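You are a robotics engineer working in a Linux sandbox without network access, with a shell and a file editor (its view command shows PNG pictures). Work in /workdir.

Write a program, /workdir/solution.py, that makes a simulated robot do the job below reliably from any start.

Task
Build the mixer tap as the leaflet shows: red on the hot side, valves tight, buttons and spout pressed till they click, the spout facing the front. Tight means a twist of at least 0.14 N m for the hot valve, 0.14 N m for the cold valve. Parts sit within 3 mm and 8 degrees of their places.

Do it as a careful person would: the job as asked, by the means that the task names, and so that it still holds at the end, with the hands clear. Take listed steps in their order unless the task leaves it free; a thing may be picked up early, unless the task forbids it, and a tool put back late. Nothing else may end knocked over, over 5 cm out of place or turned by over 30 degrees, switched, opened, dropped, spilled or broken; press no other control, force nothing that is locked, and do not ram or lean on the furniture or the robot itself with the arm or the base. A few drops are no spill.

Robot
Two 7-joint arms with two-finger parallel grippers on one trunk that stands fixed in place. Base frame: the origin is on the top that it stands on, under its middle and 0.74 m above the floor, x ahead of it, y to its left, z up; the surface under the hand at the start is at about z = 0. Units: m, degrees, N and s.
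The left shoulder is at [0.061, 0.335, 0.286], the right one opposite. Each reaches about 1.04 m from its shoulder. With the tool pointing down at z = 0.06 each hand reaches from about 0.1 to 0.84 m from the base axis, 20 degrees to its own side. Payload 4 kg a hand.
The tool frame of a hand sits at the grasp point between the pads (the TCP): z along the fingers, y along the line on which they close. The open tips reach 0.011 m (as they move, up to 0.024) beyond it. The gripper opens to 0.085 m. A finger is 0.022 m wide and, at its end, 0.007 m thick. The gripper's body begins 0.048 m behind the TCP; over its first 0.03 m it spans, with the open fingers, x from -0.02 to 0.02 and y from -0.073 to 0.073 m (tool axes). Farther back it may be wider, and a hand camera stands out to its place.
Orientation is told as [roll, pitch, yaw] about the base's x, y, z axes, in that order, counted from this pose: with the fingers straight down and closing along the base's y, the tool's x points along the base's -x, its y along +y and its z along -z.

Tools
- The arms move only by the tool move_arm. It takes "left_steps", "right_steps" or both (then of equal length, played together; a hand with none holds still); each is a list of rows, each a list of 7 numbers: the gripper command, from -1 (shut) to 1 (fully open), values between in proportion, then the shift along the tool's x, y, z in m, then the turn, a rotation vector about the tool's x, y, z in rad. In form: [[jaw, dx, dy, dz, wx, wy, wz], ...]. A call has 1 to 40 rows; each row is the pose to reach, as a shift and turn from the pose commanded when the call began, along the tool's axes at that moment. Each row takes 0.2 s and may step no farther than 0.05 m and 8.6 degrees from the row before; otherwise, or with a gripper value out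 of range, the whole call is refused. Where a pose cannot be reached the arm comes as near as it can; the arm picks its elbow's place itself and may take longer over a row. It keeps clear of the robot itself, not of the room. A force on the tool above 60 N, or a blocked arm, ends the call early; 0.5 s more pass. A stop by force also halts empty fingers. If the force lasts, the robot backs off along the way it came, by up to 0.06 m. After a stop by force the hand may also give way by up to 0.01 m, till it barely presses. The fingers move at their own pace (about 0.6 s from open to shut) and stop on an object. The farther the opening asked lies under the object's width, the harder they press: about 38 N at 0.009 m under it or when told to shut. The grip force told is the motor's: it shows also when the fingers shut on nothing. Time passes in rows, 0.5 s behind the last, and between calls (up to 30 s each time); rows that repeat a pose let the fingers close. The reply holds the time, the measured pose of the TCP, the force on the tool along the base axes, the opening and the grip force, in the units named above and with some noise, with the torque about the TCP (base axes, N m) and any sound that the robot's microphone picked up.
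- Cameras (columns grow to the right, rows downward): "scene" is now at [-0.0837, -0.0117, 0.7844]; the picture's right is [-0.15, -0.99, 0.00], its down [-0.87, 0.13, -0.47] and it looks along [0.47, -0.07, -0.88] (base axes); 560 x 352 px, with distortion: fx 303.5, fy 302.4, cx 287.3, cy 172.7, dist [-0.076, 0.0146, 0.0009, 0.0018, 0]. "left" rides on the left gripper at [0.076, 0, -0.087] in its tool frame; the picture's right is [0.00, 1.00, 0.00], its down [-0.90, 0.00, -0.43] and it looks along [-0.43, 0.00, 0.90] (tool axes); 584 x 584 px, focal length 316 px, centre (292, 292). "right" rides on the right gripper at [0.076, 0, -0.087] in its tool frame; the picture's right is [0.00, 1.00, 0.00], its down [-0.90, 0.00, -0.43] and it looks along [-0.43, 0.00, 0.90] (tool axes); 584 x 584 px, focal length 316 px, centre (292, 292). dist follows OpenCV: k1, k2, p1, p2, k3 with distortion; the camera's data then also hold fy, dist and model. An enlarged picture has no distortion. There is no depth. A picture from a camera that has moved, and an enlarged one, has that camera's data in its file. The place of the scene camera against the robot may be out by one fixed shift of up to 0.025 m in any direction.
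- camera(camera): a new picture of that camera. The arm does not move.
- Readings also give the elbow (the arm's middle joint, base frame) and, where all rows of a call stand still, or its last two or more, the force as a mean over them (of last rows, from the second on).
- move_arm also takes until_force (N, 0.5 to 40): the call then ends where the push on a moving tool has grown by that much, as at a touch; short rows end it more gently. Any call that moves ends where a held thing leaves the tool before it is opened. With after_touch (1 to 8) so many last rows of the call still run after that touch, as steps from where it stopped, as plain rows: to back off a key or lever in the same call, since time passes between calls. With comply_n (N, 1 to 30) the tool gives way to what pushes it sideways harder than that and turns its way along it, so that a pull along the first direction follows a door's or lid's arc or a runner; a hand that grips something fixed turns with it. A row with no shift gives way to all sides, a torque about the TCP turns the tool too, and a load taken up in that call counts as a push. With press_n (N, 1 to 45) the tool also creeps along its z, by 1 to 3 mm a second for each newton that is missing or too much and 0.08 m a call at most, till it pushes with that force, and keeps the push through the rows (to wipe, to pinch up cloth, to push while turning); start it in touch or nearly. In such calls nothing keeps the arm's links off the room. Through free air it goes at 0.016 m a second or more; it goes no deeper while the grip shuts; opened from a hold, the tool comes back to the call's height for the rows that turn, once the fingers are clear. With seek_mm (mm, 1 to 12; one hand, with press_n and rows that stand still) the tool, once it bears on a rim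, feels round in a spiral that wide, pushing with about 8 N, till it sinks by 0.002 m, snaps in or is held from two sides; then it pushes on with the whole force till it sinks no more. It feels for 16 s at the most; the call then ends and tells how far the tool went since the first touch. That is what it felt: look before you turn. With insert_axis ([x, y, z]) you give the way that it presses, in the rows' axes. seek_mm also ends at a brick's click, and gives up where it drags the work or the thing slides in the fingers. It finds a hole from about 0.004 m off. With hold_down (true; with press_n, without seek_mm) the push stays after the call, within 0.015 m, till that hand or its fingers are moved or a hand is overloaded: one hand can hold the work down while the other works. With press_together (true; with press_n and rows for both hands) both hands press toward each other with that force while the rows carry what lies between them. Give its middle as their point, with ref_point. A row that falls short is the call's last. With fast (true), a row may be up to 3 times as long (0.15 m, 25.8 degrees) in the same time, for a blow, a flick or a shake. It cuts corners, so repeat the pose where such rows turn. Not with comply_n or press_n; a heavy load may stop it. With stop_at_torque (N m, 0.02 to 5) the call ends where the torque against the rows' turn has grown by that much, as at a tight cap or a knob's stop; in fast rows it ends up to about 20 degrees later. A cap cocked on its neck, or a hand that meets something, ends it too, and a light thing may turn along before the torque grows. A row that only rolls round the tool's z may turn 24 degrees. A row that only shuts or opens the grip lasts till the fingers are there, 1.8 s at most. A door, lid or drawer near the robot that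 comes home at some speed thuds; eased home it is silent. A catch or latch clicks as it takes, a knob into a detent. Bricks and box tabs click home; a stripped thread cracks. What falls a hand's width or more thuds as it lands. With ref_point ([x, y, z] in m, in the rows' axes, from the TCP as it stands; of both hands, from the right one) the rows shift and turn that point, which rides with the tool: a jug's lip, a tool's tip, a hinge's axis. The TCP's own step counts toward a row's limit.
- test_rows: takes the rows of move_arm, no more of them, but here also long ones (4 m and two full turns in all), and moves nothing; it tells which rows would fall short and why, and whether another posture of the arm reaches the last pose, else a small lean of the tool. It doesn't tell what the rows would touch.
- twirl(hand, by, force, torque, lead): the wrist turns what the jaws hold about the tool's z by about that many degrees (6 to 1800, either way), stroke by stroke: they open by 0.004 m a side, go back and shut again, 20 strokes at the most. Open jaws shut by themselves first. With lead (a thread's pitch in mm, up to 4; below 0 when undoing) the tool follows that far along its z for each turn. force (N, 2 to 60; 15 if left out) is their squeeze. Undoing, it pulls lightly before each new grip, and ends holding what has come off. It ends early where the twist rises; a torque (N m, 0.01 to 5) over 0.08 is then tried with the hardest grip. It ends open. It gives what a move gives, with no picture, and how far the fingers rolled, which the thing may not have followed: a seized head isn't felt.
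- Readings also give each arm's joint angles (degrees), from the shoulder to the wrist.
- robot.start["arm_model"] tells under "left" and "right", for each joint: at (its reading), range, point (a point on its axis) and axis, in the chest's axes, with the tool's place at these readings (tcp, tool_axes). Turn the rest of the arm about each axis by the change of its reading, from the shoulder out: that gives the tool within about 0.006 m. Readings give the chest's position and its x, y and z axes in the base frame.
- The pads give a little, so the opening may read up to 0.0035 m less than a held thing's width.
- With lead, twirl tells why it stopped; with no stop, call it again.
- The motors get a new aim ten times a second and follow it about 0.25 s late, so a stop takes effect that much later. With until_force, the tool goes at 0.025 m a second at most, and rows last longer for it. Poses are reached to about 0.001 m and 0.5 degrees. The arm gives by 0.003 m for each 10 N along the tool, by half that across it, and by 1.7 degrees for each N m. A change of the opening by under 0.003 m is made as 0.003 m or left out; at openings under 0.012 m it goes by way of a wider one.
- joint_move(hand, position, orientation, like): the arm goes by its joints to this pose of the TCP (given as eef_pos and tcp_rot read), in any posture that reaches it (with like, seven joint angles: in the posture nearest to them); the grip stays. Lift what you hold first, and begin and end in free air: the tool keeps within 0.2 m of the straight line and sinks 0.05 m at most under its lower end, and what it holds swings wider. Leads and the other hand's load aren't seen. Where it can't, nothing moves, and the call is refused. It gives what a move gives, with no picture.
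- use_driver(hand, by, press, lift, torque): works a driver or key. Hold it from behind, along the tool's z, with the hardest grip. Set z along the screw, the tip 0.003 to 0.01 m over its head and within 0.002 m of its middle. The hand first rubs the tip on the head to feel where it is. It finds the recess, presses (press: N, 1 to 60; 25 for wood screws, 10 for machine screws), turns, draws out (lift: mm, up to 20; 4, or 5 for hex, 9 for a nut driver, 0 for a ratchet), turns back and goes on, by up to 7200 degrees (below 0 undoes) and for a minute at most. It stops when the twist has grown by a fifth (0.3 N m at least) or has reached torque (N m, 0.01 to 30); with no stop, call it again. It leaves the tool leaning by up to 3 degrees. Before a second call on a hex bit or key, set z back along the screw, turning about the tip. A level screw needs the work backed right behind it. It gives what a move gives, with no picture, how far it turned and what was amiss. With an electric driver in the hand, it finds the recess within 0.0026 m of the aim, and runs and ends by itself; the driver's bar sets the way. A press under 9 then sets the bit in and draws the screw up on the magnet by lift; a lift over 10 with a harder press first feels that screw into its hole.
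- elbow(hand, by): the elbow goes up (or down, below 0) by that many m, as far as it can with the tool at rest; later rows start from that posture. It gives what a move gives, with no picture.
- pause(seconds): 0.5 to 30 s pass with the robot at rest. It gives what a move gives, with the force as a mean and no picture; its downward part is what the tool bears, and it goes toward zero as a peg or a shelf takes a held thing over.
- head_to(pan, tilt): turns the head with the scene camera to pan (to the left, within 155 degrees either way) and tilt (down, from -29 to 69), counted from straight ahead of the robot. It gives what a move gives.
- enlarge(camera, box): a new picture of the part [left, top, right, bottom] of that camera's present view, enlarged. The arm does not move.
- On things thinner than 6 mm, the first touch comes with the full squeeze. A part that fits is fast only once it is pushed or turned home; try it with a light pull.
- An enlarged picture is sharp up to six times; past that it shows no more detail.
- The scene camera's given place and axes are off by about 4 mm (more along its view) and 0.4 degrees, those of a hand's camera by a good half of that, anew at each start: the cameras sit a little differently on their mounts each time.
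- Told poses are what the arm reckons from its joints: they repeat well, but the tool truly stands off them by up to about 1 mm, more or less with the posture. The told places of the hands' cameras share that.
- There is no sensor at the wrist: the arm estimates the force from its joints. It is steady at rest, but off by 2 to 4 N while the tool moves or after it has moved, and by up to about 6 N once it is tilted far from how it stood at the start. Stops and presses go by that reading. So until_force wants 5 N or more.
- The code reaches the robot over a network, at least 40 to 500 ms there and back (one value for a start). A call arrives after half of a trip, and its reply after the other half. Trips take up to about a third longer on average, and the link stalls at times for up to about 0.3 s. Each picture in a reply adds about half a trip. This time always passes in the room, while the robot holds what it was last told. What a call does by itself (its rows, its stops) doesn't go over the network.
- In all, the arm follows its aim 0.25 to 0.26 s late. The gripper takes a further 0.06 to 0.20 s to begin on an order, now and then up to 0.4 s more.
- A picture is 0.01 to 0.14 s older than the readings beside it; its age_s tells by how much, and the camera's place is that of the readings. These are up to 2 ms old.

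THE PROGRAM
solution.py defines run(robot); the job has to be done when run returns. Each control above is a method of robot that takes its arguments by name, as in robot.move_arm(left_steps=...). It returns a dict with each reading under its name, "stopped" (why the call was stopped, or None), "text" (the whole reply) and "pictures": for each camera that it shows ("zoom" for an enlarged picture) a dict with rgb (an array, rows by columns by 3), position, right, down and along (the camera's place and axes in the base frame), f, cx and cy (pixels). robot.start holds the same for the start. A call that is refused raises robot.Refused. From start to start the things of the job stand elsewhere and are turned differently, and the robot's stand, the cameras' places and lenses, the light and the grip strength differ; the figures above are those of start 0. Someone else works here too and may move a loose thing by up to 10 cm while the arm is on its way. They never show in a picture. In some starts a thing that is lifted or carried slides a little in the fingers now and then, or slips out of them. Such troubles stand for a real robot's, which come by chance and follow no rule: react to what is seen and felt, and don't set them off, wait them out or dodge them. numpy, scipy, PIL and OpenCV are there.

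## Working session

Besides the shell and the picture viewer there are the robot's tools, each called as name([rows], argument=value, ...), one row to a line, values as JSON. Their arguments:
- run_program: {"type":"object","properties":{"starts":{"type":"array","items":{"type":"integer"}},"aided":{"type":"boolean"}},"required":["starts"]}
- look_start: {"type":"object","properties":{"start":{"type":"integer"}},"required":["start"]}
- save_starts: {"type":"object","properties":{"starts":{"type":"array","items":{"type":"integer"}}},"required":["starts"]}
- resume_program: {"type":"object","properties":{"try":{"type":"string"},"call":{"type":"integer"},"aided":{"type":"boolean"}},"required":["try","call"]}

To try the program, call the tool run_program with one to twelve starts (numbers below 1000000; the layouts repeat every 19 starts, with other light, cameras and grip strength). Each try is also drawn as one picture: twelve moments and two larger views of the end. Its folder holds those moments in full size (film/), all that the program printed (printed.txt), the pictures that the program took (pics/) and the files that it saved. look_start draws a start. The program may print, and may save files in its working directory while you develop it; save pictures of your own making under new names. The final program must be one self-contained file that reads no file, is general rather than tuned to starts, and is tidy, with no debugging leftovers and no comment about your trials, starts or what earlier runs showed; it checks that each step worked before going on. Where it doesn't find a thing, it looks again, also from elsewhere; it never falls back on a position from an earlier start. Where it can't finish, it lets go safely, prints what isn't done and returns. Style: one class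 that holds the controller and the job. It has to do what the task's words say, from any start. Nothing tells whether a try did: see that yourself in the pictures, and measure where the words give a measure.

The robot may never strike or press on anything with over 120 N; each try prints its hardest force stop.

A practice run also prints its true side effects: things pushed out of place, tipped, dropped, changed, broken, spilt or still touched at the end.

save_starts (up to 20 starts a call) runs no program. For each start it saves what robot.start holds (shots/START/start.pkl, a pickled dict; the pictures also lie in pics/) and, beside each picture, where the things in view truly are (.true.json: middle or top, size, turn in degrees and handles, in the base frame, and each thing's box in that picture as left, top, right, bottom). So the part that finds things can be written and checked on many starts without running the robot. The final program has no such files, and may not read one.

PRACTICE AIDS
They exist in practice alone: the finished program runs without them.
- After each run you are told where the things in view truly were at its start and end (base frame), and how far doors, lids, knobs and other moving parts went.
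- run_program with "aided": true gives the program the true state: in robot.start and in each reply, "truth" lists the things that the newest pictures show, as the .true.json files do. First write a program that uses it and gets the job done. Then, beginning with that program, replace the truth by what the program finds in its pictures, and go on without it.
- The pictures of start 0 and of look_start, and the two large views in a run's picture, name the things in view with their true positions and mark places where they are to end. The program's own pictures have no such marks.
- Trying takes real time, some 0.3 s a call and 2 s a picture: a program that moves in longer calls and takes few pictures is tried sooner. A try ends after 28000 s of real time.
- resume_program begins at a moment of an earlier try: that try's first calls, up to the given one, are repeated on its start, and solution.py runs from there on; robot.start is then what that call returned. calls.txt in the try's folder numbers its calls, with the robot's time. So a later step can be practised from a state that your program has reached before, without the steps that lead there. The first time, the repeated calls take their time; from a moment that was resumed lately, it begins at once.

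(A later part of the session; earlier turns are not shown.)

```bash
cd /workdir; sed -n 290,600p src/p5.py; cat dev/log.py; cat dev/o.py; cat dev/mk.sh; cat dev/ed.py
```

```text
        return ends[best]

    def move_over(self, goal):
        """Brings the held part straight over a goal, at its present height."""
        self.slide(shift(z=self.gap_over(goal)) @ goal @ inv(self.held.in_hand), 0.02, rest=1)

    def lower(self, goal, *heights):
        """Lowers the held part by stages to these heights over a goal. Tells whether it touched."""
        return self.creep_up(goal @ inv(self.held.in_hand), (0, 0, 1), heights)

    def gap_over(self, goal):
        return (self.tool() @ self.held.in_hand - goal)[2, 3]

    def let_go(self):
        held, self.held = self.held, None
        held.part.pose = self.tool() @ held.in_hand
        self.set_jaws(min(self.opening() + held.gap, FULLY_OPEN))
        self.back_off()

    def back_off(self):
        distance, self.stand_off = self.stand_off, 0
        self.slide(self.tool() @ shift(z=-distance), 0.015, rest=1)

    def set_down(self, goals):
        goal = self.carry_to(goals)
        self.move_over(goal)
        self.lower(goal, 0.015, -0.004)
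        self.let_go()

    def put_back(self):
        """Sets the held part down where it was, or else on some free spot."""
        for goals in (self.held.origin[None], *self.resting_places(self.held.part)):
            with suppress(RuntimeError):
                if self.held:
                    self.set_down(goals)
        if self.held:
            raise RuntimeError('it cannot be put down')

    def resting_places(self, part):
        """For each tilt at which a part may be laid down, some goals on a free spot at either side."""
        kind = part.kind
        grid = np.mgrid[0.03:0.3:0.02, -0.48:0.49:0.02, 0.03:0.04].reshape(3, -1).T
        spots = moved(self.bench, grid)
        level = np.ptp(self.floor(spots[:, None] + (kind.size + 0.005) * CIRCLE), axis=1) == 0
        room = np.minimum(self.clearance(self.hand, spots[:, None] + [0, 0, 0.12], 0, part),
                          cylinder_gaps(spots, self.things(part)))
        merit = level * np.minimum(room, kind.size + 0.05) - 0.05 * abs(grid[:, 1])
        spots = [grid[np.argmax(merit - (side * grid[:, 1] < 0.1))] for side in (1, -1)]
        for tilt in kind.lays:
            goals = np.array([shift(*spot) @ turn('z', heading) @ turn('y', tilt) @ turn('z', spin)
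                              @ shift(*-kind.shape.middle) for spot, heading, spin
                              in product(spots, range(0, 360, 45), (kind.spins[0], kind.spins[0] + 180))])
            hulls = moved(self.bench @ goals, kind.shape.hull)
            goals[:, 2, 3] += (self.floor(hulls) - hulls[..., 2]).max(1)
            yield goals

    # ---- putting a part home

    def downward(self):
        return (-self.tool()[2, :3]).tolist()

    def insert(self, step):
        """Lowers the held part onto its place. Where it stands on a rim, it is lifted and tried a little aside."""
        kind, part = step.kind, self.held.part
        goal = self.carry_to(step.goals)
        goal = self.check_place(step) @ goal
        if self.tint_by_elimination(part) != step.tint:
            self.put_back()
            raise RuntimeError('its colour does not show it to be the right one')
        entry, aside = kind.entry - kind.home, unit(self.tool()[:3, 1] * [1, 1, 0])
        ahead = np.cross(aside, [0, 0, 1])
        self.move_over(goal)
        for hop, way in enumerate((0 * ahead, ahead, -ahead, aside, -aside, 2 * ahead, -2 * ahead)):
            aim, leeway = shift(*1.3 * kind.play * way) @ goal, kind.slack + 0.0005 + 0.0002 * hop
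            if hop and self.feel(shift(z=0.005 + max(entry - self.gap_over(goal), 0)) @ self.tool(), 15):
                break
            if not self.lower(aim, entry + 0.012):
                self.check_hold()
                if not self.held.in_sight:
                    raise RuntimeError('it is not to be seen well in the fingers')
                self.lower(aim, entry + 0.006, entry + 0.0015, -0.004 - kind.travel)
            if self.gap_over(goal) > leeway:
                self.feel(shift(z=-0.004 - self.gap_over(goal)) @ self.tool(), TOUCH + 2)
            if self.clicked or self.gap_over(goal) < leeway:
                step.part, step.fast, part.step = part, not kind.fastening, step
                return
        raise RuntimeError('it does not go onto its place')

    def tint_by_elimination(self, part):
        others = [other.tint for other in self.parts if other.kind is part.kind and other is not part]
        return part.tint or {'red': 'blue', 'blue': 'red'}.get(others[0] if others else None)

    def press(self):
        """Presses the held part till it clicks, or else shows by a light pull that it is fast."""
        for force in (20, 28, 36):
            if not self.clicked:
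                self.play(np.zeros((10, 6)), press_n=force, insert_axis=self.downward())
        if not self.clicked:
            self.slide(shift(z=0.0005) @ self.tool(), rest=2)
            if not self.feel(shift(z=0.006) @ self.tool()):
                self.unseat(self.held.part)
                raise RuntimeError('it does not click in')

    def tighten(self):
        """Screws the held valve down, till it has withstood two nips in a row."""
        held, self.held = self.held, None
        part, nips = held.part, 0
        part.pose, width = self.tool() @ held.in_hand, part.kind.grips[0].width
        for _ in range(7):
            self.jaws[self.hand] = width + 0.012
            if nips or self.call('twirl', hand=self.hand, by=1500, force=15, torque=0.2, lead=THREAD_PITCH)['stopped']:
                nips = nips + 1 if self.nip(width, 0 if nips else 60) else 0
            if nips == 2:
                part.pose = shift(z=-part.kind.travel) @ part.pose
                self.back_off()
                return
        raise RuntimeError('it does not come tight')

    def nip(self, width, back):
        """Turns the open hand back, then the valve onward with the hardest grip. Tells whether it withstood that."""
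        roll = np.radians(np.eye(6)[5])
        self.play(np.outer([0, -1 / 3, -2 / 3, -1, -1], back * roll))
        gripped = self.close_on(width)
        stopped = self.play(np.outer(np.arange(1.5, 61, 1.5), roll), stop_at_torque=TIGHT)
        self.set_jaws(width + 0.012)
        return gripped and 'torque' in (stopped or '')

    def swivel(self, step, angle):
        """Turns a part that sits on its place about its axis."""
        part = step.part
        self.take(part, step.goals, part.kind.grips)
        axis = inv(self.tool()) @ self.bench @ step.axis
        angles = np.linspace(0, angle, int(abs(angle) / 5) + 2)[1:]
        self.play([as_step(axis @ turn('z', a) @ inv(axis)) for a in [*angles, angle]], stop_at_torque=1)
        self.let_go()

    def sits(self, step):
        """Whether a step's part was last seen on its place."""
        kind, offset = step.kind, inv(self.bench @ step.goals[0]) @ step.part.pose
        aside = norm(middle_of(kind, turn('z', -heading_of(offset)) @ offset)[:2] - kind.shape.middle[:2])
        return (aside < max(0.0025, 0.05 * kind.size) and tilt_of(offset) < 4.5
                and -kind.slack < offset[2, 3] + kind.travel < kind.slack + kind.travel * (not step.fast)
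                and (kind.period < 360 or abs(heading_of(offset)) < 7) and step.part.tint in (step.tint, None))

    def inspect(self, step, afresh=False):
        """Sees that a part sits on its place, in doubt from more sides."""
        part = step.part
        if afresh:
            self.work_with(self.hand_near(part.pose[:3, 3]))
            part.views = {}
        for look in range(3):
            if look or afresh:
                self.aim_at(middle_of(step.kind, part.pose), step.kind.size + 0.012, part.views.get(self.hand, ()))
            self.locate(part)
            if self.sits(step):
                return
        self.unseat(part)
        raise RuntimeError('it does not sit on its place')

    def look_after_slip(self, step):
        """Takes a part that slipped just over its place to have fallen onto it, till a look shows otherwise."""
        part, self.slipped = self.slipped, None
        place = self.bench @ step.goals[0]
        if part.kind is step.kind and not part.step and norm((part.pose - place)[:2, 3]) < 0.02:
            step.part, step.fast, part.step, part.pose = part, not step.kind.fastening, step, place

    def fetch(self, step):
        """Takes up the part for a step. One that lies awkwardly is first laid down in a better way."""
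        while not self.held:
            goals = self.take(self.part_for(step), step.goals, step.kind.grips, step.tint)
            self.lift()
            if goals is not step.goals:
                self.set_down(goals)
                step.turnovers += 1
                if step.turnovers % 3 == 0:
                    raise RuntimeError('it does not come to lie so that it can be fitted')

    def holds_squarely(self):
        """Whether the hand is on the valve's axis, with the pads on its flats."""
        tool = inv(self.held.in_hand)
        return tilt_of(tool) > 177 and norm(tool[:2, 3]) < 0.0015 and tool[2, 3] < 0.05

    def fasten(self, step):
        threaded = step.kind.fastening == 'thread'
        if self.held and threaded and not self.holds_squarely():
            self.let_go()
            self.inspect(step)
        if not self.held:
            self.take(step.part, step.goals, [grip for grip in step.kind.grips if not (threaded and grip.lean)])
        self.tighten() if threaded else self.press()
        step.fast = True

    def install(self, step):
        """Does what is left to do of one step."""
        if self.slipped:
            self.look_after_slip(step)
        if not step.part:
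            self.fetch(step)
            self.insert(step)
        elif not self.held:
            self.inspect(step, afresh=True)
        if not step.fast:
            self.fasten(step)
        if self.held:
            self.let_go()
        for _ in range(4):
            self.inspect(step)
            askew = wrapped(heading_of(inv(self.bench) @ step.part.pose), step.kind.period)
            if step.kind.name != 'handle' or abs(askew) < 4:
                return
            self.swivel(step, -askew)
        raise RuntimeError('it does not stay turned the right way')

    # ---- the whole job

    def recover(self):
        """After a setback, brings the working hand clear. A part that keeps failing is put back."""
        if self.held and self.held.part.step:
            self.let_go()
        elif self.held:
            self.held.setbacks += 1
            if self.feel(shift(z=max(HOVER - (self.tool() @ self.held.in_hand)[2, 3], 0.001)) @ self.tool(), 15):
                self.let_go()
            elif self.held.setbacks > 1:
                self.put_back()
        elif self.stand_off:
            self.set_jaws(max(self.jaws[self.hand], min(self.opening() + GAPS[-1], FULLY_OPEN)))
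            self.back_off()

    def attempt(self, title, action, *arguments):
        """Tries an action once. Tells whether it succeeded."""
        try:
            action(*arguments)
            return True
        except (RuntimeError, self.robot.Refused) as setback:
            print(f'{title}: {setback}')
            with suppress(RuntimeError, self.robot.Refused):
                self.recover()
            return False

    def persist(self, title, action, *arguments):
        return any(self.attempt(title, action, *arguments) for _ in range(4))

    def work_through(self, steps):
        """Takes up the first step that is not done, till all are or one keeps failing. Tells whether all are."""
        while not all(step.done for step in steps):
            step = next(step for step in steps if not step.done)
            step.tries += 1
            if step.tries > TRIES:
                return False
            step.done = self.attempt(step.title, self.install, step)
        return True

    def clear_hands(self):
        if self.held:
            self.put_back()
        self.park(*HANDS)

    def build(self):
        if not self.persist('finding the bench', self.get_bearings):
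            print('Not done: nothing is fitted, as the bench was not found.')
            return
        steps = make_steps(self.hot_side)
        if self.work_through(steps):
            for step in steps:
                step.done = step.kind.name != 'handle'
            self.work_through(steps)
        self.persist('clearing the hands', self.clear_hands)
        undone = [step.title for step in steps if not step.done]
        print(f'Not done: {", ".join(undone)}.' if undone else 'The tap is built.')


def run(robot):
    TapBuilder(robot).build()


# ======== development logging ========
import pickle, time, json, traceback
np.set_printoptions(precision=1, suppress=True, linewidth=200)
LOG = {'views': [], 'events': [], 'truth': {}}
def _mm(p): return (1000 * np.asarray(p)).round(1)
def _pose(p): return f'{_mm(p[:3,3])} t{tilt_of(p):.1f} h{heading_of(p):.0f}'
_fit, _best_fit = fit, best_fit
LAST = {}
def best_fit(kind, views, guesses, rise, tip, *a, **k):
    pose, seen = _best_fit(kind, views, guesses, rise, tip, *a, **k)
    if rise > 0.001:
        print(f'      look#{len(LOG["views"])-1}x{len(views)} {kind.name} seen {seen:.2f} {_pose(pose)}', DEV.err(kind, pose)); LOG['views'][-1]['found'] = (kind.name, pose, seen)
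    return pose, seen
def fit(shape, views, pose, spread, *a):
    r = _fit(shape, views, pose, spread, *a); LAST.setdefault('fits', []).append(r[1][0] if len(r[1]) == 1 else r[1]); return r
class Dev(TapBuilder):
    ncall = 0
    def say(self, *a): print(f'[{self.readings["clock"]:6.1f} c{self.ncall} cpu{time.process_time():.0f}]', *a)
    def err(self, kind, pose):
        T = [t for t in self.readings.get('truth', []) if kind.name in t['name'].split()[-1]]
        if not T: return ''
        m = middle_of(kind, pose); t = min(T, key=lambda t: norm(m - t['centre']))
        return f'| err {_mm(m - t["centre"])} true tilt {t["tilt"]} yaw {t["yaw"]}'
    def call(self, control, **arguments):
        self.ncall += 1
        try: r = super().call(control, **arguments)
        except self.robot.Refused as e:
            self.ncall -= 1; self.say('REFUSED', control, e); raise
        for line in r['text'].splitlines():
            if line.startswith('heard') or line.startswith('fingers rolled'): self.say('   ', line[:100])
        if r['stopped'] and 'until_force' not in arguments: self.say('    stopped', control, r['stopped'][:90])
        return r
    def enlarged(self, camera, box):
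        v = super().enlarged(camera, box)
        LOG['views'].append(dict(name=camera, focal=v.focal, centre=v.centre, camera=v.camera, opening=v.opening, call=self.ncall, bench=self.bench,
                                 tool=self.tool(), truth=self.readings.get('truth'), mount=self.mounts[camera],
                                 held=self.held and (self.held.part.kind.name, self.held.in_hand), who=traceback.extract_stack()[-3].name))
        return v
    def calibrate(self, hand):
        super().calibrate(hand); self.say('calibrated', hand, _pose(self.bench), 'mount', _mm(as_step(self.mounts[hand])), 'drift', _mm(self.drift[hand]), 'hot', self.hot_side)
    def find_bench(self):
        LAST.clear(); r = super().find_bench(); self.say('bench', _pose(r[1]), 'leaflet', round(self.leaflet, 3), 'seen', np.round(LAST['fits'][-1], 2).tolist()); return r
    def search(self, view, *bars):
        n = len(self.parts); LOG['events'].append(('search', len(LOG['views']), self.bench, self.leaflet, [(p.kind.name, p.pose) for p in self.parts]))
        super().search(view, *bars); self.say('search')
        for p in self.parts[n:]:
            e = self.err(p.kind, p.pose)
            if not QUIET: print('     ', p.kind.name, p.tint, _pose(p.pose), e)
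    def locate(self, part, *a):
        LOG['events'].append(('locate', len(LOG['views']), part.kind.name, part.pose, bool(part.step)))
        super().locate(part, *a)
    def grasp(self, part, pose, grip):
        super().grasp(part, pose, grip); self.say('grasped', part.kind.name, self.hand, 'lean', grip.lean, 'cost', grip.cost, 'opening', self.opening(), 'tool', _pose(self.tool() @ DOWN))
    def check_hold(self):
        LAST.clear(); b = self.held.in_hand; n = len(LOG['views']); LOG['events'].append(('hold', n, self.held.part.kind.name, b, self.held.as_taken)); r = super().check_hold(); k = self.held.part.kind
        d = inv(b) @ self.held.in_hand
        for m in LOG['views'][n:]: m['found'] = (k.name, self.tool() @ self.held.in_hand, 0)
        print(f'      hold#{len(LOG["views"])-1} moved {1000*r:.1f} seen {np.round(LAST["fits"],2).tolist()} d {_mm(middle_of(k,self.held.in_hand)-middle_of(k,b))} tilt {tilt_of(d):.1f} spin {heading_of(d):.1f}', self.err(k, self.tool() @ self.held.in_hand)); return r
    def check_place(self, step):
        LAST.clear(); g = super().check_place(step); print(f'      place#{len(LOG["views"])-1}', np.round(LAST.get('fits', []), 2).tolist(), _mm(g[:2, 3]))
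        LOG['views'][-1]['place'] = (step.kind.name, self.bench @ step.axis); return g
    def gap_over(self, goal):
        g = super().gap_over(goal)
        if LAST.get('gap') != g: print(f'      gap {1000*g:.1f}', _mm((self.tool() @ self.held.in_hand - goal)[:2, 3]), self.readings[self.hand + '_ft_force'])
        LAST['gap'] = g; return g
    def feel(self, goal, force=TOUCH):
        r = super().feel(goal, force)
        print('        feel', 'TOUCH' if r else '', _mm((self.tool() - goal)[:3, 3]), round(apart(self.tool(), goal)[1], 1))
        return r
    def play(self, steps, *w, **o):
        a = self.tool(); r = super().play(steps, *w, **o)
        if 'press_n' in o or 'stop_at_torque' in o: self.say('    ', {k: v for k, v in o.items() if k != 'insert_axis'}, 'went', _mm((self.tool() - a)[:3, 3]), round(apart(a, self.tool())[1], 1), self.readings[self.hand + '_moment'])
        return r
    def install(self, step):
        self.say('==', step.title); self.dump('step'); super().install(step)
        o = inv(self.bench @ step.goals[0]) @ shift(z=step.kind.travel) @ step.part.pose; self.say('   done', step.title, _pose(o))
    def set_down(self, goals):
        self.say('set_down'); super().set_down(goals)
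    def recover(self, *a, **k):
        self.dump('state'); super().recover(*a, **k)
    def work_through(self, steps):
        self.steps = steps; return super().work_through(steps)
    def dump(self, name):
        class P(pickle.Pickler):
            def persistent_id(s, o):
                if isinstance(o, Record) and hasattr(o, 'rests'): return o.name
                if isinstance(o, Record) and hasattr(o, 'rgb'): return 'view'
        d = {k: v for k, v in self.__dict__.items() if k not in ('robot', 'lenses', 'get_bearings')}; d['readings'] = {k: v for k, v in self.readings.items() if k != 'pictures'}
        with open(f'{name}{self.ncall}.pkl', 'wb') as h: P(h).dump(d)
        if name == 'state': self.say('dump', traceback.format_exc().count('File'), ' < '.join(l.split(' in ')[-1] for l in traceback.format_exc().splitlines()[::-1] if 'File' in l))
    def job(self):
        if not RESUME: return self.build()
        KIND = {k.name: k for k in KINDS}
        class U(pickle.Unpickler):
            def persistent_load(s, p): return KIND.get(p)
        d = U(open('/workdir/runs/%s/step%d.pkl' % RESUME, 'rb')).load(); d['readings'].update(self.readings); self.__dict__.update(d)
        self.lenses = pickle.load(open('/workdir/runs/%s/lenses.pkl' % RESUME[0], 'rb'))
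        for p in self.parts: p.views = {}
        self.resumed()
    def resumed(self):
        global make_steps
        self.get_bearings = lambda: None; steps = self.steps; make_steps = lambda side: steps; self.build()
RESUME = None
QUIET = True
class Tee:
    def __init__(self, out): self.out, self.lines, self.line = out, [], ''
    def flush(self): pass
    def write(self, text):
        self.lines.append(text); self.line += text
        if self.line.endswith('\n'):
            if self.line[0] not in '[ ' or self.line.endswith('] end\n'): self.out.write(self.line)
            self.line = ''
def run(robot):
    global DEV
    import sys; sys.stdout = Tee(sys.stdout)
    if RESUME: robot.start.setdefault('pictures', {})
    DEV = Dev(robot)
    try: DEV.job()
    finally:
        pickle.dump(DEV.lenses, open('lenses.pkl', 'wb')); DEV.say('end'); open('log.txt', 'w').write(''.join(sys.stdout.lines)); sys.stdout = sys.stdout.out; pickle.dump(LOG, open('log.pkl', 'wb'))
# offline helpers
import sys, pickle, glob, json, time, os
sys.path.insert(0,'/workdir'); sys.path.insert(0,'/workdir/dev')
exec(''.join(open(f'/workdir/src/p{i}.py').read() for i in (1,2,3,4,5)))
from mont import mont
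from tr import things as true_things
np.set_printoptions(precision=2, suppress=True, linewidth=200)
KIND={k.name:k for k in KINDS}
class Run:
    def __init__(s,d):
        s.d=d if d.startswith('/') else '/workdir/runs/'+d; s.log=pickle.load(open(s.d+'/log.pkl','rb')); s.files=sorted(glob.glob(s.d+'/pics/*_zoom.png'))
        s.start=int(s.d.split('start')[-1]); s.V=s.log['views']; assert len(s.files)==len(s.V),(len(s.files),len(s.V))
    def view(s,i):
        m=s.V[i]; return make_view(cv2.imread(s.files[i])[:,:,::-1].copy(),m['focal'],m['centre'],m['camera'],m['opening'])
    def searches(s): return [e for e in s.log['events'] if e[0]=='search']
    def mosaic(s,k=0):
        e=s.searches()[k]; i=e[1]; j=i
        while s.V[j-1]['name']=='scene' and s.V[j-1]['who']!='overview' and s.V[j-1]['focal']>500: j-=1
        return stitched([s.view(n) for n in range(j,i)]) if j<i else s.view(i-1)
    def builder(s,k=0):
        class R: start=pickle.load(open(f'/workdir/shots/{s.start%19}/start.pkl','rb'))
        b=TapBuilder(R); e=s.searches()[k]; b.bench,b.leaflet=e[2],e[3]
        b.parts=[Record(kind=KIND[n],pose=p,step=1,tint=None) for n,p in e[4]]; return b
def draw(view,shape,pose,img=None,col=(0,255,0),s=1):
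    img=(cv2.resize(view.rgb[...,:3],None,fx=s,fy=s,interpolation=cv2.INTER_CUBIC) if s!=1 else view.rgb[...,:3].copy()) if img is None else img
    L=outline(shape,view,inv(view.camera)@pose)
    for (u,v),w in zip(L.pixel*s,L.weight): cv2.circle(img,(int(u*16-8),int(v*16-8)),12,col,-1,cv2.LINE_AA,4)
    return img
def save(img,n): cv2.imwrite('/workdir/v/'+n+'.png',img[:,:,::-1])
def ps(p): return f'{(1000*p[:3,3]).round(1)} t{tilt_of(p):.1f} h{heading_of(p):.0f}'
def oldview(n,opening=None):
    d=json.load(open(n+'.json')); c=np.eye(4); c[:3]=np.c_[d['right'],d['down'],d['along'],d['position']]
    return make_view(cv2.imread(n+'.png')[:,:,::-1].copy(),d['f'],(d['cx'],d['cy']),c,opening)

def state(run,call):
    class U(pickle.Unpickler):
        def persistent_load(s,p): return KIND.get(p)
    class R: start=pickle.load(open(f'/workdir/shots/{int(run.split("start")[-1])%19}/start.pkl','rb'))
    b=TapBuilder(R); b.__dict__.update(U(open(f'/workdir/runs/{run}/state{call}.pkl','rb')).load()); return b
#!/bin/bash
# mk.sh [tail]: builds solution.py, with an optional development tail
cd /workdir; cat src/p1.py src/p2.py src/p3.py src/p4.py src/p5.py > dev/full.py
if [ -n "$1" ]; then cat dev/full.py "$@" > solution.py; else cp dev/full.py solution.py; fi
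python3 -m py_compile solution.py
class F:
    def __init__(s,p): s.p='/workdir/'+p; s.s=open(s.p).read()
    def sub(s,a,b):
        assert a in s.s,a
        s.s=s.s.replace(a,b); return s
    def cut(s,a,b,new):
        i=s.s.index(a); j=s.s.index(b,i) if b else len(s.s); s.s=s.s[:i]+new+s.s[j:]; return s
    def save(s): open(s.p,'w').write(s.s)
```

```bash
cd /workdir; ls runs | tail -12; for s in 0 16; do echo "=== $s"; grep -n "== spout" runs/018_start$s/log.txt | head -3; awk '/== spout/{f=1} f' runs/018_start$s/log.txt | grep -v "feel\|dump" | cut -c1-230 | head -70; done
```

```text
013_start16
013_start8
014_start8
015_start8
016_start16
017_start16
018_start0
018_start1
018_start10
018_start12
018_start16
018_start2
=== 0
243:[ 777.3 c334 cpu40] == spout
258:[ 915.0 c358 cpu114] == spout
287:[1055.1 c408 cpu162] == spout
[ 777.3 c334 cpu40] == spout
      look#96x1 spout seen 0.66 [356.4 133.   28.9] t91.8 h-177 | err [-1.1  2.2 -1.6] true tilt 90 yaw 19.0
      look#97x1 spout seen 0.64 [356.  131.7  30.7] t90.9 h-180 | err [-0.9  1.2 -0.5] true tilt 90 yaw 19.0
      look#97x2 spout seen 0.62 [356.2 132.5  30.2] t90.9 h-180 | err [-0.9  1.8 -0.9] true tilt 90 yaw 19.0
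      look#98x1 spout seen 0.75 [355.2 133.2  28.9] t89.7 h-180 | err [-1.8  2.6 -0.2] true tilt 90 yaw 19.0
      look#99x1 spout seen 0.58 [355.4 132.1  27.6] t89.7 h-179 | err [-2.4  1.2 -0.9] true tilt 90 yaw 19.0
      look#99x2 spout seen 0.56 [356.2 132.6  25.3] t90.5 h-178 | err [-1.1  1.9 -3.9] true tilt 90 yaw 19.0
      look#100x1 spout seen 0.64 [356.  131.3  30.7] t90.8 h-180 | err [-1.   0.7 -0.4] true tilt 90 yaw 19.0
      look#100x3 spout seen 0.62 [356.3 132.4  30. ] t90.8 h-180 | err [-0.8  1.7 -1.1] true tilt 90 yaw 19.0
      look#101x1 spout seen 0.57 [355.5 132.3  27.7] t89.6 h-179 | err [-2.3  1.4 -0.8] true tilt 90 yaw 19.0
      look#101x3 spout seen 0.57 [356.2 132.5  26. ] t90.8 h-178 | err [-1.1  1.7 -3.7] true tilt 90 yaw 19.0
      look#102x1 spout seen 0.64 [355.8 131.6  30.5] t90.9 h-180 | err [-1.2  1.  -0.7] true tilt 90 yaw 19.0
      look#102x3 spout seen 0.63 [355.9 131.5  30.5] t90.8 h-180 | err [-1.   0.9 -0.6] true tilt 90 yaw 19.0
spout: there is no way to grasp it
[ 915.0 c358 cpu114] == spout
      look#103x1 spout seen 0.64 [356.4 131.6  32.6] t88.6 h176 | err [-0.5  1.   1.8] true tilt 90 yaw 19.0
      look#104x1 spout seen 0.74 [355.1 132.7  28.9] t89.7 h-180 | err [-1.9  2.1 -0.5] true tilt 90 yaw 19.0
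      look#105x1 spout seen 0.63 [356.1 131.4  30.8] t90.6 h-180 | err [-1.   0.8 -0.2] true tilt 90 yaw 19.0
      look#105x2 spout seen 0.62 [356.3 132.2  30.2] t90.3 h180 | err [-1.   1.5 -0.5] true tilt 90 yaw 19.0
[ 971.5 c372 cpu138] grasped spout left lean 65 cost 122.5 opening 0.0196 tool [356.5  42.1  46.2] t25.4 h90
      hold#108 moved 25.1 seen [[0.26, 0.16], [0.33, 0.31], [0.29, 0.29], [0.32, 0.39], [0.3, 0.31]] d [-0.8  0.4 -3. ] tilt 15.5 spin 10.7 | err [-1.8 -0.   8.9] true tilt 104 yaw -82.0
[ 975.0 c377 cpu139] set_down
      hold#111 moved 15.8 seen [[0.32, 0.33], [0.42, 0.48], [0.28, 0.3], [0.16, 0.37], [0.12, 0.32]] d [ 2.1 -0.1  4.1] tilt 2.2 spin -12.4 | err [-1.8  1.2  4.5] true tilt 88 yaw 7.0
      hold#114 moved 1.4 seen [[0.36, 0.46], [0.25, 0.31], [0.21, 0.28], [0.11, 0.2], [0.35, 0.47]] d [-0.1 -0.7 -0.5] tilt 0.4 spin 0.3 | err [-1.3  1.   4.7] true tilt 90 yaw -51.0
      gap 140.3 [-0.8 33.7] [1.8, 2.3, -2.8]
      look#115x1 spout seen 0.62 [473.6 502.5  14.2] t92.8 h-179 | err [-1.9  1.8 -1.4] true tilt 91 yaw -101.0
      look#116x1 spout seen 0.62 [472.8 501.3  15.5] t92.8 h-179 | err [-1.9  0.9 -0.5] true tilt 91 yaw -101.0
      look#116x2 spout seen 0.61 [473.4 502.3  14.5] t92.7 h-179 | err [-1.8  1.7 -1.1] true tilt 91 yaw -101.0
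[1043.4 c400 cpu161] grasped spout left lean 65 cost 147.5 opening 0.0196 tool [473.2 409.5  29.1] t27.8 h90
      hold#119 moved 30.9 seen [[0.18, 0.14], [0.11, 0.4], [0.22, 0.47], [0.1, 0.47], [0.24, 0.47]] d [ 1.2 -0.2  6.7] tilt 12.8 spin -9.9 | err [-1.5  2.8 -3.1] true tilt 106 yaw -87.0
[1046.9 c405 cpu162] set_down
spout: it slipped out of the fingers
[1055.1 c408 cpu162] == spout
[1057.8 c422 cpu164] search
      look#133x1 spout seen 0.58 [437.8 547.2  15.1] t93.2 h-166 | err [-2.2  1.6 -0.3] true tilt 92 yaw -88.0
      look#134x1 spout seen 0.64 [437.5 546.3  14.4] t91.7 h-169 | err [-2.4  0.7 -0.2] true tilt 92 yaw -88.0
      look#134x2 spout seen 0.60 [437.6 547.3  13.4] t92.2 h-168 | err [-2.2  1.7 -1.3] true tilt 92 yaw -88.0
[1100.8 c432 cpu180] grasped spout left lean 65 cost 147.5 opening 0.0196 tool [455.6 456.1  28.9] t27.6 h101
      hold#137 moved 0.0 seen [[0.31, 0.25], [0.11, 0.23], [0.15, 0.22], [0.28, 0.25], [0.12, 0.23]] d [0. 0. 0.] tilt 0.0 spin -0.0 | err [-1.5  0.9  4.7] true tilt 98 yaw -56.0
[1104.5 c437 cpu180] set_down
      hold#140 moved 0.0 seen [[0.33, 0.24], [0.27, 0.33], [0.24, 0.31], [0.33, 0.34], [0.29, 0.33]] d [0. 0. 0.] tilt 0.0 spin -0.0 | err [-1.5  1.5  4. ] true tilt 97 yaw -54.0
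      gap 139.5 [-0.7 31.4] [1.8, -0.4, -3.9]
      look#141x1 spout seen 0.63 [474.9 501.   16.5] t91.5 h175 | err [-1.1  1.1 -1.5] true tilt 91 yaw -101.0
      look#142x1 spout seen 0.55 [474.1 501.9  14. ] t93.8 h-179 | err [-1.7  2.1 -2.9] true tilt 91 yaw -101.0
      look#142x2 spout seen 0.51 [474.3 501.5  14. ] t91.9 h179 | err [-1.7  1.5 -1.5] true tilt 91 yaw -101.0
      look#143x1 spout seen 0.51 [474.3 501.8  14. ] t95.9 h-176 | err [-1.3  2.1 -4.3] true tilt 91 yaw -101.0
      look#143x3 spout seen 0.47 [474.2 501.4  13.6] t91.8 h179 | err [-1.6  1.5 -1.8] true tilt 91 yaw -101.0
[1173.3 c459 cpu200] grasped spout left lean -40 cost 110.0 opening 0.0196 tool [474.  401.6  23.9] t51.5 h-91
      hold#146 moved 3.1 seen [[0.43, 0.11], [0.28, 0.23], [0.29, 0.23], [0.27, 0.14], [0.22, 0.13]] d [ 1.4  0.2 -1.7] tilt 0.7 spin -0.9 | err [-1.5  1.5  0.2] true tilt 92 yaw -98.0
[1176.7 c464 cpu201] set_down
      hold#149 moved 3.0 seen [[0.45, 0.14], [0.3, 0.21], [0.22, 0.2], [0.22, 0.19], [0.24, 0.19]] d [ 0.1 -0.2 -0.4] tilt 1.6 spin 0.0 | err [-1.7  0.7  0.6] true tilt 90 yaw -173.0
      hold#152 moved 1.3 seen [[0.41, 0.14], [0.11, 0.17], [0.17, 0.17], [0.17, 0.17], [0.18, 0.16]] d [ 0.2 -0.2 -0.1] tilt 0.5 spin -0.3 | err [-2.2  1.6  0.3] true tilt 91 yaw -141.0
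      gap 140.6 [ -0.5 -21.6] [1.1, -0.5, -2.5]
spout: it does not come to lie so that it can be fitted
[1201.7 c477 cpu203] == spout
      look#153x1 spout seen 0.69 [475.2 502.1   5.8] t89.2 h-178 | err [-1.   1.5 -3.3] true tilt 91 yaw -100.0
      look#154x1 spout seen 0.58 [475.1 500.7   6.6] t89.2 h-179 | err [-0.7  0.2 -3.6] true tilt 91 yaw -100.0
      look#154x2 spout seen 0.57 [474.7 501.9  10.7] t90.2 h-179 | err [-1.1  1.4 -1.2] true tilt 91 yaw -100.0
      look#155x1 spout seen 0.59 [474.8 501.1   8.7] t89.8 h-179 | err [-0.8  0.7 -2.7] true tilt 91 yaw -100.0
      look#155x3 spout seen 0.59 [474.6 501.9  11. ] t90.1 h-179 | err [-1.1  1.4 -1. ] true tilt 91 yaw -100.0
[1253.2 c488 cpu234] grasped spout left lean -90 cost 135.0 opening 0.0192 tool [474.7 418.9  24.9] t0.1 h-90
      hold#158 moved 6.5 seen [[0.34, 0.52], [0.07, 0.25], [0.12, 0.18], [0.11, 0.24], [0.01, 0.25]] d [-0.3  0.7 -3.7] tilt 1.9 spin 0.4 | err [-0.3  1.6  3.2] true tilt 92 yaw -95.0
[1256.8 c493 cpu235] set_down
      hold#161 moved 7.0 seen [[0.38, 0.25], [0.12, 0.23], [0.09, 0.24], [0.08, 0.21], [0.09, 0.21]] d [-0.4 -0.6  1.9] tilt 3.4 spin -0.8 | err [-1.4  1.2  0.4] true tilt 90 yaw 46.0
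      hold#164 moved 4.0 seen [[0.4, 0.35], [0.08, 0.23], [0.1, 0.17], [0.07, 0.24], [0.09, 0.22]] d [ 0.3  0.5 -1.8] tilt 1.4 spin 0.4 | err [-0.3  1.6  3. ] true tilt 93 yaw -94.0
      hold#167 moved 1.4 seen [[0.41, 0.38], [0.08, 0.26], [0.11, 0.22], [0.06, 0.29], [0.07, 0.23]] d [-0.4  0.   0.2] tilt 0.7 spin -0.2 | err [-0.9  1.   2.6] true tilt 92 yaw -105.0
      gap 141.0 [ -0.9 -36.1] [1.7, 0.9, -3.4]
      look#168x1 spout seen 0.70 [473.5 503.2  11.3] t90.6 h-179 | err [-0.9  2.  -0.1] true tilt 91 yaw -101.0
      look#169x1 spout seen 0.67 [473.5 501.7  12.6] t90.7 h179 | err [-1.4  0.2 -0.5] true tilt 91 yaw -101.0
      look#169x2 spout seen 0.64 [473.9 502.7  12.5] t91.5 h180 | err [-0.9  1.4 -1.3] true tilt 91 yaw -101.0
=== 16
256:[ 799.6 c367 cpu47] == spout
302:[1010.8 c446 cpu124] == spout
308:[1011.7 c447 cpu124] == spout
[ 799.6 c367 cpu47] == spout
      look#96x1 spout seen 0.63 [357.9 132.3  29.8] t91.5 h-176 | err [ 0.9  1.7 -0.1] true tilt 90 yaw 19.0
      look#97x1 spout seen 0.61 [357.6 130.8  29.6] t90.6 h-179 | err [ 1.3  0.6 -0.7] true tilt 90 yaw 19.0
      look#97x2 spout seen 0.58 [358.  132.1  29.2] t90.8 h-179 | err [ 1.4  1.6 -1.3] true tilt 90 yaw 19.0
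[ 846.4 c379 cpu70] grasped spout left lean 65 cost 122.5 opening 0.0195 tool [358.2  40.8  44.9] t26.1 h90
      hold#100 moved 10.3 seen [[0.48, 0.38], [0.26, 0.25], [0.23, 0.25], [0.21, 0.24], [0.22, 0.26]] d [ 1.5 -0.8  2.4] tilt 3.7 spin -3.7 | err [ 1.4 -0.1  1.4] true tilt 94 yaw -39.0
[ 849.5 c384 cpu71] set_down
      hold#103 moved 0.0 seen [[0.32, 0.28], [0.28, 0.37], [0.16, 0.31], [0.2, 0.3], [0.31, 0.26]] d [0. 0. 0.] tilt 0.0 spin 0.0 | err [0.8 1.  1.3] true tilt 90 yaw -4.0
      gap 139.7 [-1.3 33.2] [0.2, 1.3, -3.8]
      look#104x1 spout seen 0.62 [473.3 503.5  14.2] t92.9 h-178 | err [ 0.6  1.1 -1. ] true tilt 91 yaw -100.0
      look#105x1 spout seen 0.58 [472.2 502.8  14.2] t93.4 h-176 | err [ 1.4  1.3 -1.7] true tilt 91 yaw -100.0
      look#105x2 spout seen 0.56 [473.2 503.2  14.7] t92.8 h-178 | err [ 0.8  0.9 -0.5] true tilt 91 yaw -100.0
[ 912.4 c403 cpu95] grasped spout left lean 65 cost 147.5 opening 0.0195 tool [473.4 409.9  29.4] t28.1 h91
      hold#108 moved 0.0 seen [[0.25, 0.29], [0.17, 0.21], [0.17, 0.2], [0.25, 0.19], [0.29, 0.2]] d [0. 0. 0.] tilt 0.0 spin -0.0 | err [-0.1  1.2  5.9] true tilt 95 yaw -40.0
[ 915.8 c408 cpu95] set_down
      hold#111 moved 0.0 seen [[0.25, 0.29], [0.06, 0.18], [0.08, 0.2], [0.23, 0.25], [0.23, 0.28]] d [0. 0. 0.] tilt 0.0 spin -0.0 | err [0.  0.4 5.4] true tilt 93 yaw -20.0
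      gap 140.2 [ 0.1 31.8] [-0.2, 0.2, -3.3]
      look#112x1 spout seen 0.62 [474.  502.1  15.8] t91.6 h175 | err [ 1.9  0.6 -2.5] true tilt 91 yaw -101.0
      look#113x1 spout seen 0.54 [473.6 502.3  12.6] t94.0 h-176 | err [ 1.3  0.6 -3. ] true tilt 91 yaw -101.0
      look#113x2 spout seen 0.50 [473.9 502.5  14.4] t92.2 h180 | err [ 1.5  0.8 -1.4] true tilt 91 yaw -101.0
      look#114x1 spout seen 0.49 [473.8 503.2  14.6] t95.3 h-177 | err [ 1.6  1.7 -3.5] true tilt 91 yaw -101.0
      look#114x3 spout seen 0.48 [473.8 502.5  14.3] t92.3 h180 | err [ 1.5  0.8 -1.5] true tilt 91 yaw -101.0
[ 983.3 c430 cpu119] grasped spout left lean -40 cost 110.0 opening 0.0195 tool [472.8 402.4  24. ] t52.2 h-90
      hold#117 moved 0.0 seen [[0.18, 0.06], [0.13, 0.21], [0.13, 0.22], [0.26, 0.17], [0.29, 0.16]] d [0. 0. 0.] tilt 0.0 spin -0.0 | err [ 1.6 -2.5 10.6] true tilt 109 yaw -61.0
[ 986.4 c435 cpu120] set_down
      hold#120 moved 73.9 seen [[0.17, 0.05], [0.34, 0.17], [0.08, 0.15], [0.23, 0.14], [0.08, 0.13]] d [-17.6 -10.   26.6] tilt 8.5 spin -36.9 | err [ -8.8   7.1 -18.4] true tilt 109 yaw -58.0
      hold#123 moved 8.1 seen [[0.36, -0.01], [-0.02, 0.15], [-0.02, 0.16], [-0.02, 0.15], [-0.03, 0.16]] d [ 0.3 -0.  -0.2] tilt 3.7 spin -2.2 | err [  4.5   3.2 -20.9] true tilt 98 yaw -154.0
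spout: it cannot be set down as it is held
[1010.8 c446 cpu124] == spout
spout: it cannot be set down as it is held
[1011.7 c447 cpu124] set_down
[1011.7 c447 cpu124] set_down
[1011.7 c447 cpu124] == spout
spout: it cannot be set down as it is held
[1012.5 c448 cpu124] set_down
[1012.5 c448 cpu125] set_down
[1012.5 c448 cpu125] == spout
spout: it cannot be set down as it is held
[1013.4 c449 cpu125] set_down
[1013.4 c449 cpu125] set_down
[1013.4 c449 cpu125] == spout
spout: it cannot be set down as it is held
[1014.3 c450 cpu125] set_down
[1014.3 c450 cpu125] set_down
[1014.3 c450 cpu125] == spout
spout: it cannot be set down as it is held
[1015.2 c451 cpu125] set_down
[1015.2 c451 cpu125] set_down
[1015.2 c451 cpu125] == spout
spout: it cannot be set down as it is held
[1016.2 c452 cpu125] set_down
[1016.2 c452 cpu125] set_down
[1016.2 c452 cpu125] == spout
spout: it cannot be set down as it is held
[1017.1 c453 cpu125] set_down
[1017.1 c453 cpu125] set_down
[1017.1 c453 cpu125] == spout
spout: it cannot be set down as it is held
[1018.0 c454 cpu125] set_down
[1018.0 c454 cpu125] set_down
[1018.0 c454 cpu125] == spout
spout: it cannot be set down as it is held
[1018.8 c455 cpu125] set_down
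[1018.8 c455 cpu125] set_down
[1018.8 c455 cpu125] == spout
spout: it cannot be set down as it is held
[1019.7 c456 cpu125] set_down
[1019.7 c456 cpu125] set_down
[1019.7 c456 cpu125] == spout
spout: it cannot be set down as it is held
```

```bash
cd /workdir; awk '/== spout/{f=1} f' runs/018_start0/log.txt | grep -v "dump" | cut -c1-230 | tail -42; ls runs/018_start16/*.pkl | tr '\n' ' '; cat dev/w2.py; cat dev/pl6.py
```

```text
      hold#206 moved 6.6 seen [[0.47, 0.34], [0.11, 0.21], [0.09, 0.21], [0.13, 0.23], [0.07, 0.19]] d [ 0.2 -1.   2.3] tilt 1.3 spin -4.6 | err [-2.   2.3  0.7] true tilt 90 yaw 25.0
      hold#209 moved 1.4 seen [[0.46, 0.3], [0.11, 0.22], [0.11, 0.22], [0.11, 0.22], [0.09, 0.23]] d [-0.3  0.  -0.8] tilt 0.3 spin -0.0 | err [-1.5  1.5  1.5] true tilt 91 yaw -170.0
      gap 141.5 [ -0.1 -35.3] [2.3, 1.7, -2.4]
        feel  [0.  0.3 0. ] 0.1
        feel TOUCH [ 0.4 -0.1  8. ] 0.2
      look#210x1 spout seen 0.65 [473.7 501.9   8.9] t89.6 h-178 | err [-2.2  2.4 -1.1] true tilt 91 yaw -101.0
      look#211x1 spout seen 0.55 [474.7 501.   11.9] t90.6 h179 | err [-1.3  1.5 -1.9] true tilt 91 yaw -101.0
      look#211x2 spout seen 0.55 [474.4 501.7  12.4] t90.2 h179 | err [-1.6  2.1 -0.8] true tilt 91 yaw -101.0
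      look#212x1 spout seen 0.52 [474.1 501.6  12.7] t96.1 h-174 | err [-1.5  2.3 -4.9] true tilt 91 yaw -101.0
      look#212x3 spout seen 0.47 [474.5 501.4  13.1] t90.9 h178 | err [-1.5  1.8 -1.5] true tilt 91 yaw -101.0
        feel  [ 0.  -0.1  0.3] 0.5
        feel  [ 0.3 -0.   0.3] 0.4
        feel  [-0.2 -0.4 -0.5] 0.2
[1610.2 c630 cpu353] grasped spout left lean -32 cost 98.0 opening 0.0196 tool [474.8 399.7  22.3] t58.8 h-91
        feel  [-0.7  0.5 -0.1] 0.1
      hold#215 moved 2.0 seen [[0.38, 0.07], [0.09, 0.05], [0.09, 0.05], [0.17, 0.05], [0.1, 0.04]] d [ 0.2 -0.2 -0.5] tilt 1.0 spin 0.0 | err [-1.5  0.9 -1.6] true tilt 92 yaw -96.0
      hold#219 moved 1.9 seen [[0.43, 0.21], [0.09, 0.18], [0.09, 0.21], [0.07, 0.2], [0.08, 0.14]] d [-0.1  0.2  0.2] tilt 0.6 spin 1.1 | err [-1.1  1.3 -1.3] true tilt 0 yaw -88.0
      place#220 [0.63] [0.3 0.7]
      gap 84.2 [ 0.1 30.5] [1.1, 1.6, -1.4]
        feel  [ 0.6 -0.5 -0.2] 0.3
      hold#224 moved 1.1 seen [[0.34, 0.12], [0.16, 0.16], [0.16, 0.15], [0.13, 0.16], [0.08, 0.17]] d [0.6 0.6 0. ] tilt 0.1 spin 0.4 | err [-2.   0.4 -1.8] true tilt 0 yaw -90.0
        feel  [-0.5 -0.3  0.5] 0.3
        feel  [-0.3  0.4 -0.8] 0.4
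        feel TOUCH [-0.4  0.3  4.7] 0.2
      gap 0.7 [-0.2  0.4] [1.7, -0.4, -0.7]
[1646.4 c653 cpu356]     heard: snap
[1646.4 c653 cpu356]      {'press_n': 20} went [ 0.   0.2 -1.3] 0.3 [0.0, 0.32, 0.21]
      look#225x1 spout seen 0.41 [264.  -12.1  56.4] t0.0 h-2 | err [-0.9 -0.9 -1. ] true tilt 0 yaw -90.0
      look#226x1 spout seen 0.49 [264.   -9.7  54.7] t0.0 h-1 | err [-0.9  0.7 -2.7] true tilt 0 yaw -90.0
[1656.8 c660 cpu357]    done spout [ 0.5  0.1 -1.7] t0.0 h-0
[1656.8 c660 cpu357] == cold handle
      look#227x1 handle seen 0.45 [263.8 -86.   95.9] t0.0 h-1 | err [-2.2 -0.   0.9] true tilt 0 yaw -1.0
      look#228x1 handle seen 0.46 [263.9 -86.   95.8] t0.0 h-1 | err [-2.1 -0.   0.8] true tilt 0 yaw -1.0
      look#228x2 handle seen 0.46 [263.8 -86.   95.8] t0.0 h-1 | err [-2.2 -0.   0.8] true tilt 0 yaw -1.0
[1667.0 c665 cpu358]    done cold handle [ 0.5 -0.   0.8] t0.0 h-1
[1667.0 c665 cpu358] == hot handle
      look#229x1 handle seen 0.47 [263.9  65.7  94.9] t0.0 h-0 | err [-1.1  0.7 -0.1] true tilt 0 yaw -180.0
      look#230x1 handle seen 0.47 [263.8  65.7  94.9] t0.0 h-0 | err [-1.2  0.7 -0.1] true tilt 0 yaw -180.0
      look#230x2 handle seen 0.47 [263.8  65.7  95.1] t0.0 h-0 | err [-1.2  0.7  0.1] true tilt 0 yaw -180.0
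[1676.5 c670 cpu359]    done hot handle [-0.1 -0.4  0.1] t0.0 h0
The tap is built.
[1682.1 c671 cpu359] end
runs/018_start16/lenses.pkl runs/018_start16/log.pkl runs/018_start16/state445.pkl runs/018_start16/state446.pkl runs/018_start16/state447.pkl runs/018_start16/state448.pkl runs/018_start16/state449.pkl runs/018_start16/state450.pkl runs/018_start16/state451.pkl runs/018_start16/state452.pkl runs/018_start16/state453.pkl runs/018_start16/state454.pkl runs/018_start16/state455.pkl runs/018_start16/state456.pkl runs/018_start16/state457.pkl runs/018_start16/state458.pkl runs/018_start16/state459.pkl runs/018_start16/state460.pkl runs/018_start16/state461.pkl runs/018_start16/state462.pkl runs/018_start16/step124.pkl runs/018_start16/step157.pkl runs/018_start16/step191.pkl runs/018_start16/step246.pkl runs/018_start16/step273.pkl runs/018_start16/step296.pkl runs/018_start16/step318.pkl runs/018_start16/step33.pkl runs/018_start16/step344.pkl runs/018_start16/step367.pkl runs/018_start16/step446.pkl runs/018_start16/step447.pkl runs/018_start16/step448.pkl runs/018_start16/step449.pkl runs/018_start16/step450.pkl runs/018_start16/step451.pkl runs/018_start16/step452.pkl runs/018_start16/step453.pkl runs/018_start16/step454.pkl runs/018_start16/step455.pkl runs/018_start16/step456.pkl runs/018_start16/step457.pkl runs/018_start16/step458.pkl runs/018_start16/step65.pkl runs/018_start16/step88.pkl exec(open('/workdir/dev/o.py').read())
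r=Run(sys.argv[1]); ims=[]
for i in map(int,sys.argv[2:]):
    v=r.view(i); m=r.V[i]; print(i,m['who'],m['opening'],m['call']); sc=400/max(v.rgb.shape[:2])
    a=cv2.resize(v.rgb,None,fx=sc,fy=sc,interpolation=cv2.INTER_AREA); b=a
    if 'found' in m: b=draw(v,KIND[m['found'][0]].shape,m['found'][1],a.copy(),s=sc)
    if 'place' in m: b=draw(v,KIND[m['place'][0]].place,m['place'][1],a.copy(),s=sc)
    pad=lambda x:np.pad(x[:400,:400],((0,400-min(400,x.shape[0])),(0,400-min(400,x.shape[1])),(0,0)))
    ims.append(np.vstack([pad(a),pad(b)]))
save(np.hstack(ims),'a')
import sys; A=sys.argv[1:]; sys.argv=sys.argv[:1]
exec(open('/workdir/dev/pl4.py').read())
b,p,st=setup(float(A[0]),float(A[1])); P=b.bench@shift(.0905,.143,.0297); P[:3,:3]=[[-1,0,0],[0,0,-1],[0,-1,0]]; p.pose=P
for h in HANDS:
  for sg in (1,-1):
    print(h,sg,'rows: lean; columns: yaw offset; pick/put')
    for lean in (26,29,32,36,40,45,50,55,60,65):
        row=[]
        for off in (-30,-22,-15,-8,0,8,15,22,30):
            pk=pt='-'
            for g in grips([off-90*sg],19.5,float(A[2]),(6,3),(lean,)):
                if g.lean*sg<0: continue
                G=(p.pose@g.tool)[None]; op=g.width+0.004
                S=[(G @ shift(z=-0.08), op), (shift(z=0.05) @ G, g.width),(G @ shift(z=-0.015), op), (G, op), (G, g.width)]
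                if len(b.workable(h,S,p)[0]): pk='P'
                if len(b.ways_to_put(h,p,st.goals,inv(g.tool),g.width,0.004)[2]): pt='U'
            row.append(pk+pt)
        print(f'  {lean}',' '.join(row))
```

```bash
cd /workdir; export OPENBLAS_NUM_THREADS=1; cat dev/pl4.py; python3 dev/w2.py 018_start0 216 219 221 224 225
```

```text
exec(open('/workdir/dev/o.py').read())
def rest(b):
    for h in HANDS:
        b.hand=h; j,s=postures(h,b.rest_pose()[None]); q=j[0][s[0].argmin()]; b.rest_joints[h]=q; b.readings={**b.readings,h+'_joint angles':q}
def setup(x,y):
    r=Run('013_start8'); b=r.builder(); rest(b); b.bench=shift(x,y); b.leaflet=0.0; b.parts=[]
    steps=make_steps(1)
    for st in steps[:-1]: b.parts.append(Record(kind=st.kind,step=st,pose=shift(z=-st.kind.travel)@b.bench@st.goals[0]))
    e=[m for m in r.V if m.get('found',('',))[0]=='spout' and tilt_of(m['found'][1])>80][-1]
    p=Record(kind=KIND['spout'],step=None,views={1:1},pose=b.bench@inv(e['bench'])@e['found'][1]); b.parts.append(p)
    return b,p,steps[-1]
if __name__=='__main__' and len(sys.argv)>1:
    b,p,st=setup(float(sys.argv[1]),float(sys.argv[2])); print(ps(inv(b.bench)@p.pose))
    for g in p.kind.grips:
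        row=[]
        for h in HANDS:
            G=(p.pose@g.tool)[None]; op=g.width+0.009
            S=[(G @ shift(z=-0.08), op), (shift(z=0.05) @ G, g.width),(G @ shift(z=-0.015), op), (G, op), (G, g.width)]
            i,j,s=b.workable(h,S,p); _,_,e,es=b.ways_to_put(h,p,st.goals,inv(g.tool),g.width,0.004)
            row.append((f'{s.min():4.0f}' if len(i) else '   -')+(f'{es.min():4.0f}' if len(e) else '   -'))
        c,rr=hand_spheres(op); cl=b.clearance('left',moved(G,c),rr,p)[0]; cp=b.clearance('left',moved(b.bench@st.goals@g.tool,c),rr,p)[0]
        if cl>-0.004 and (G[0,2,2]<0) and g.cost%1==0: print(f'lean {g.lean:4d} cost {g.cost:4.0f} yaw {heading_of(g.tool@DOWN):5.0f} clr {1000*cl:5.1f} {1000*cp:5.1f}',row)
216 check_hold 0.0196 639
219 check_hold None 642
221 check_hold 0.0196 646
224 check_hold None 649
225 locate 0.0288 656
```

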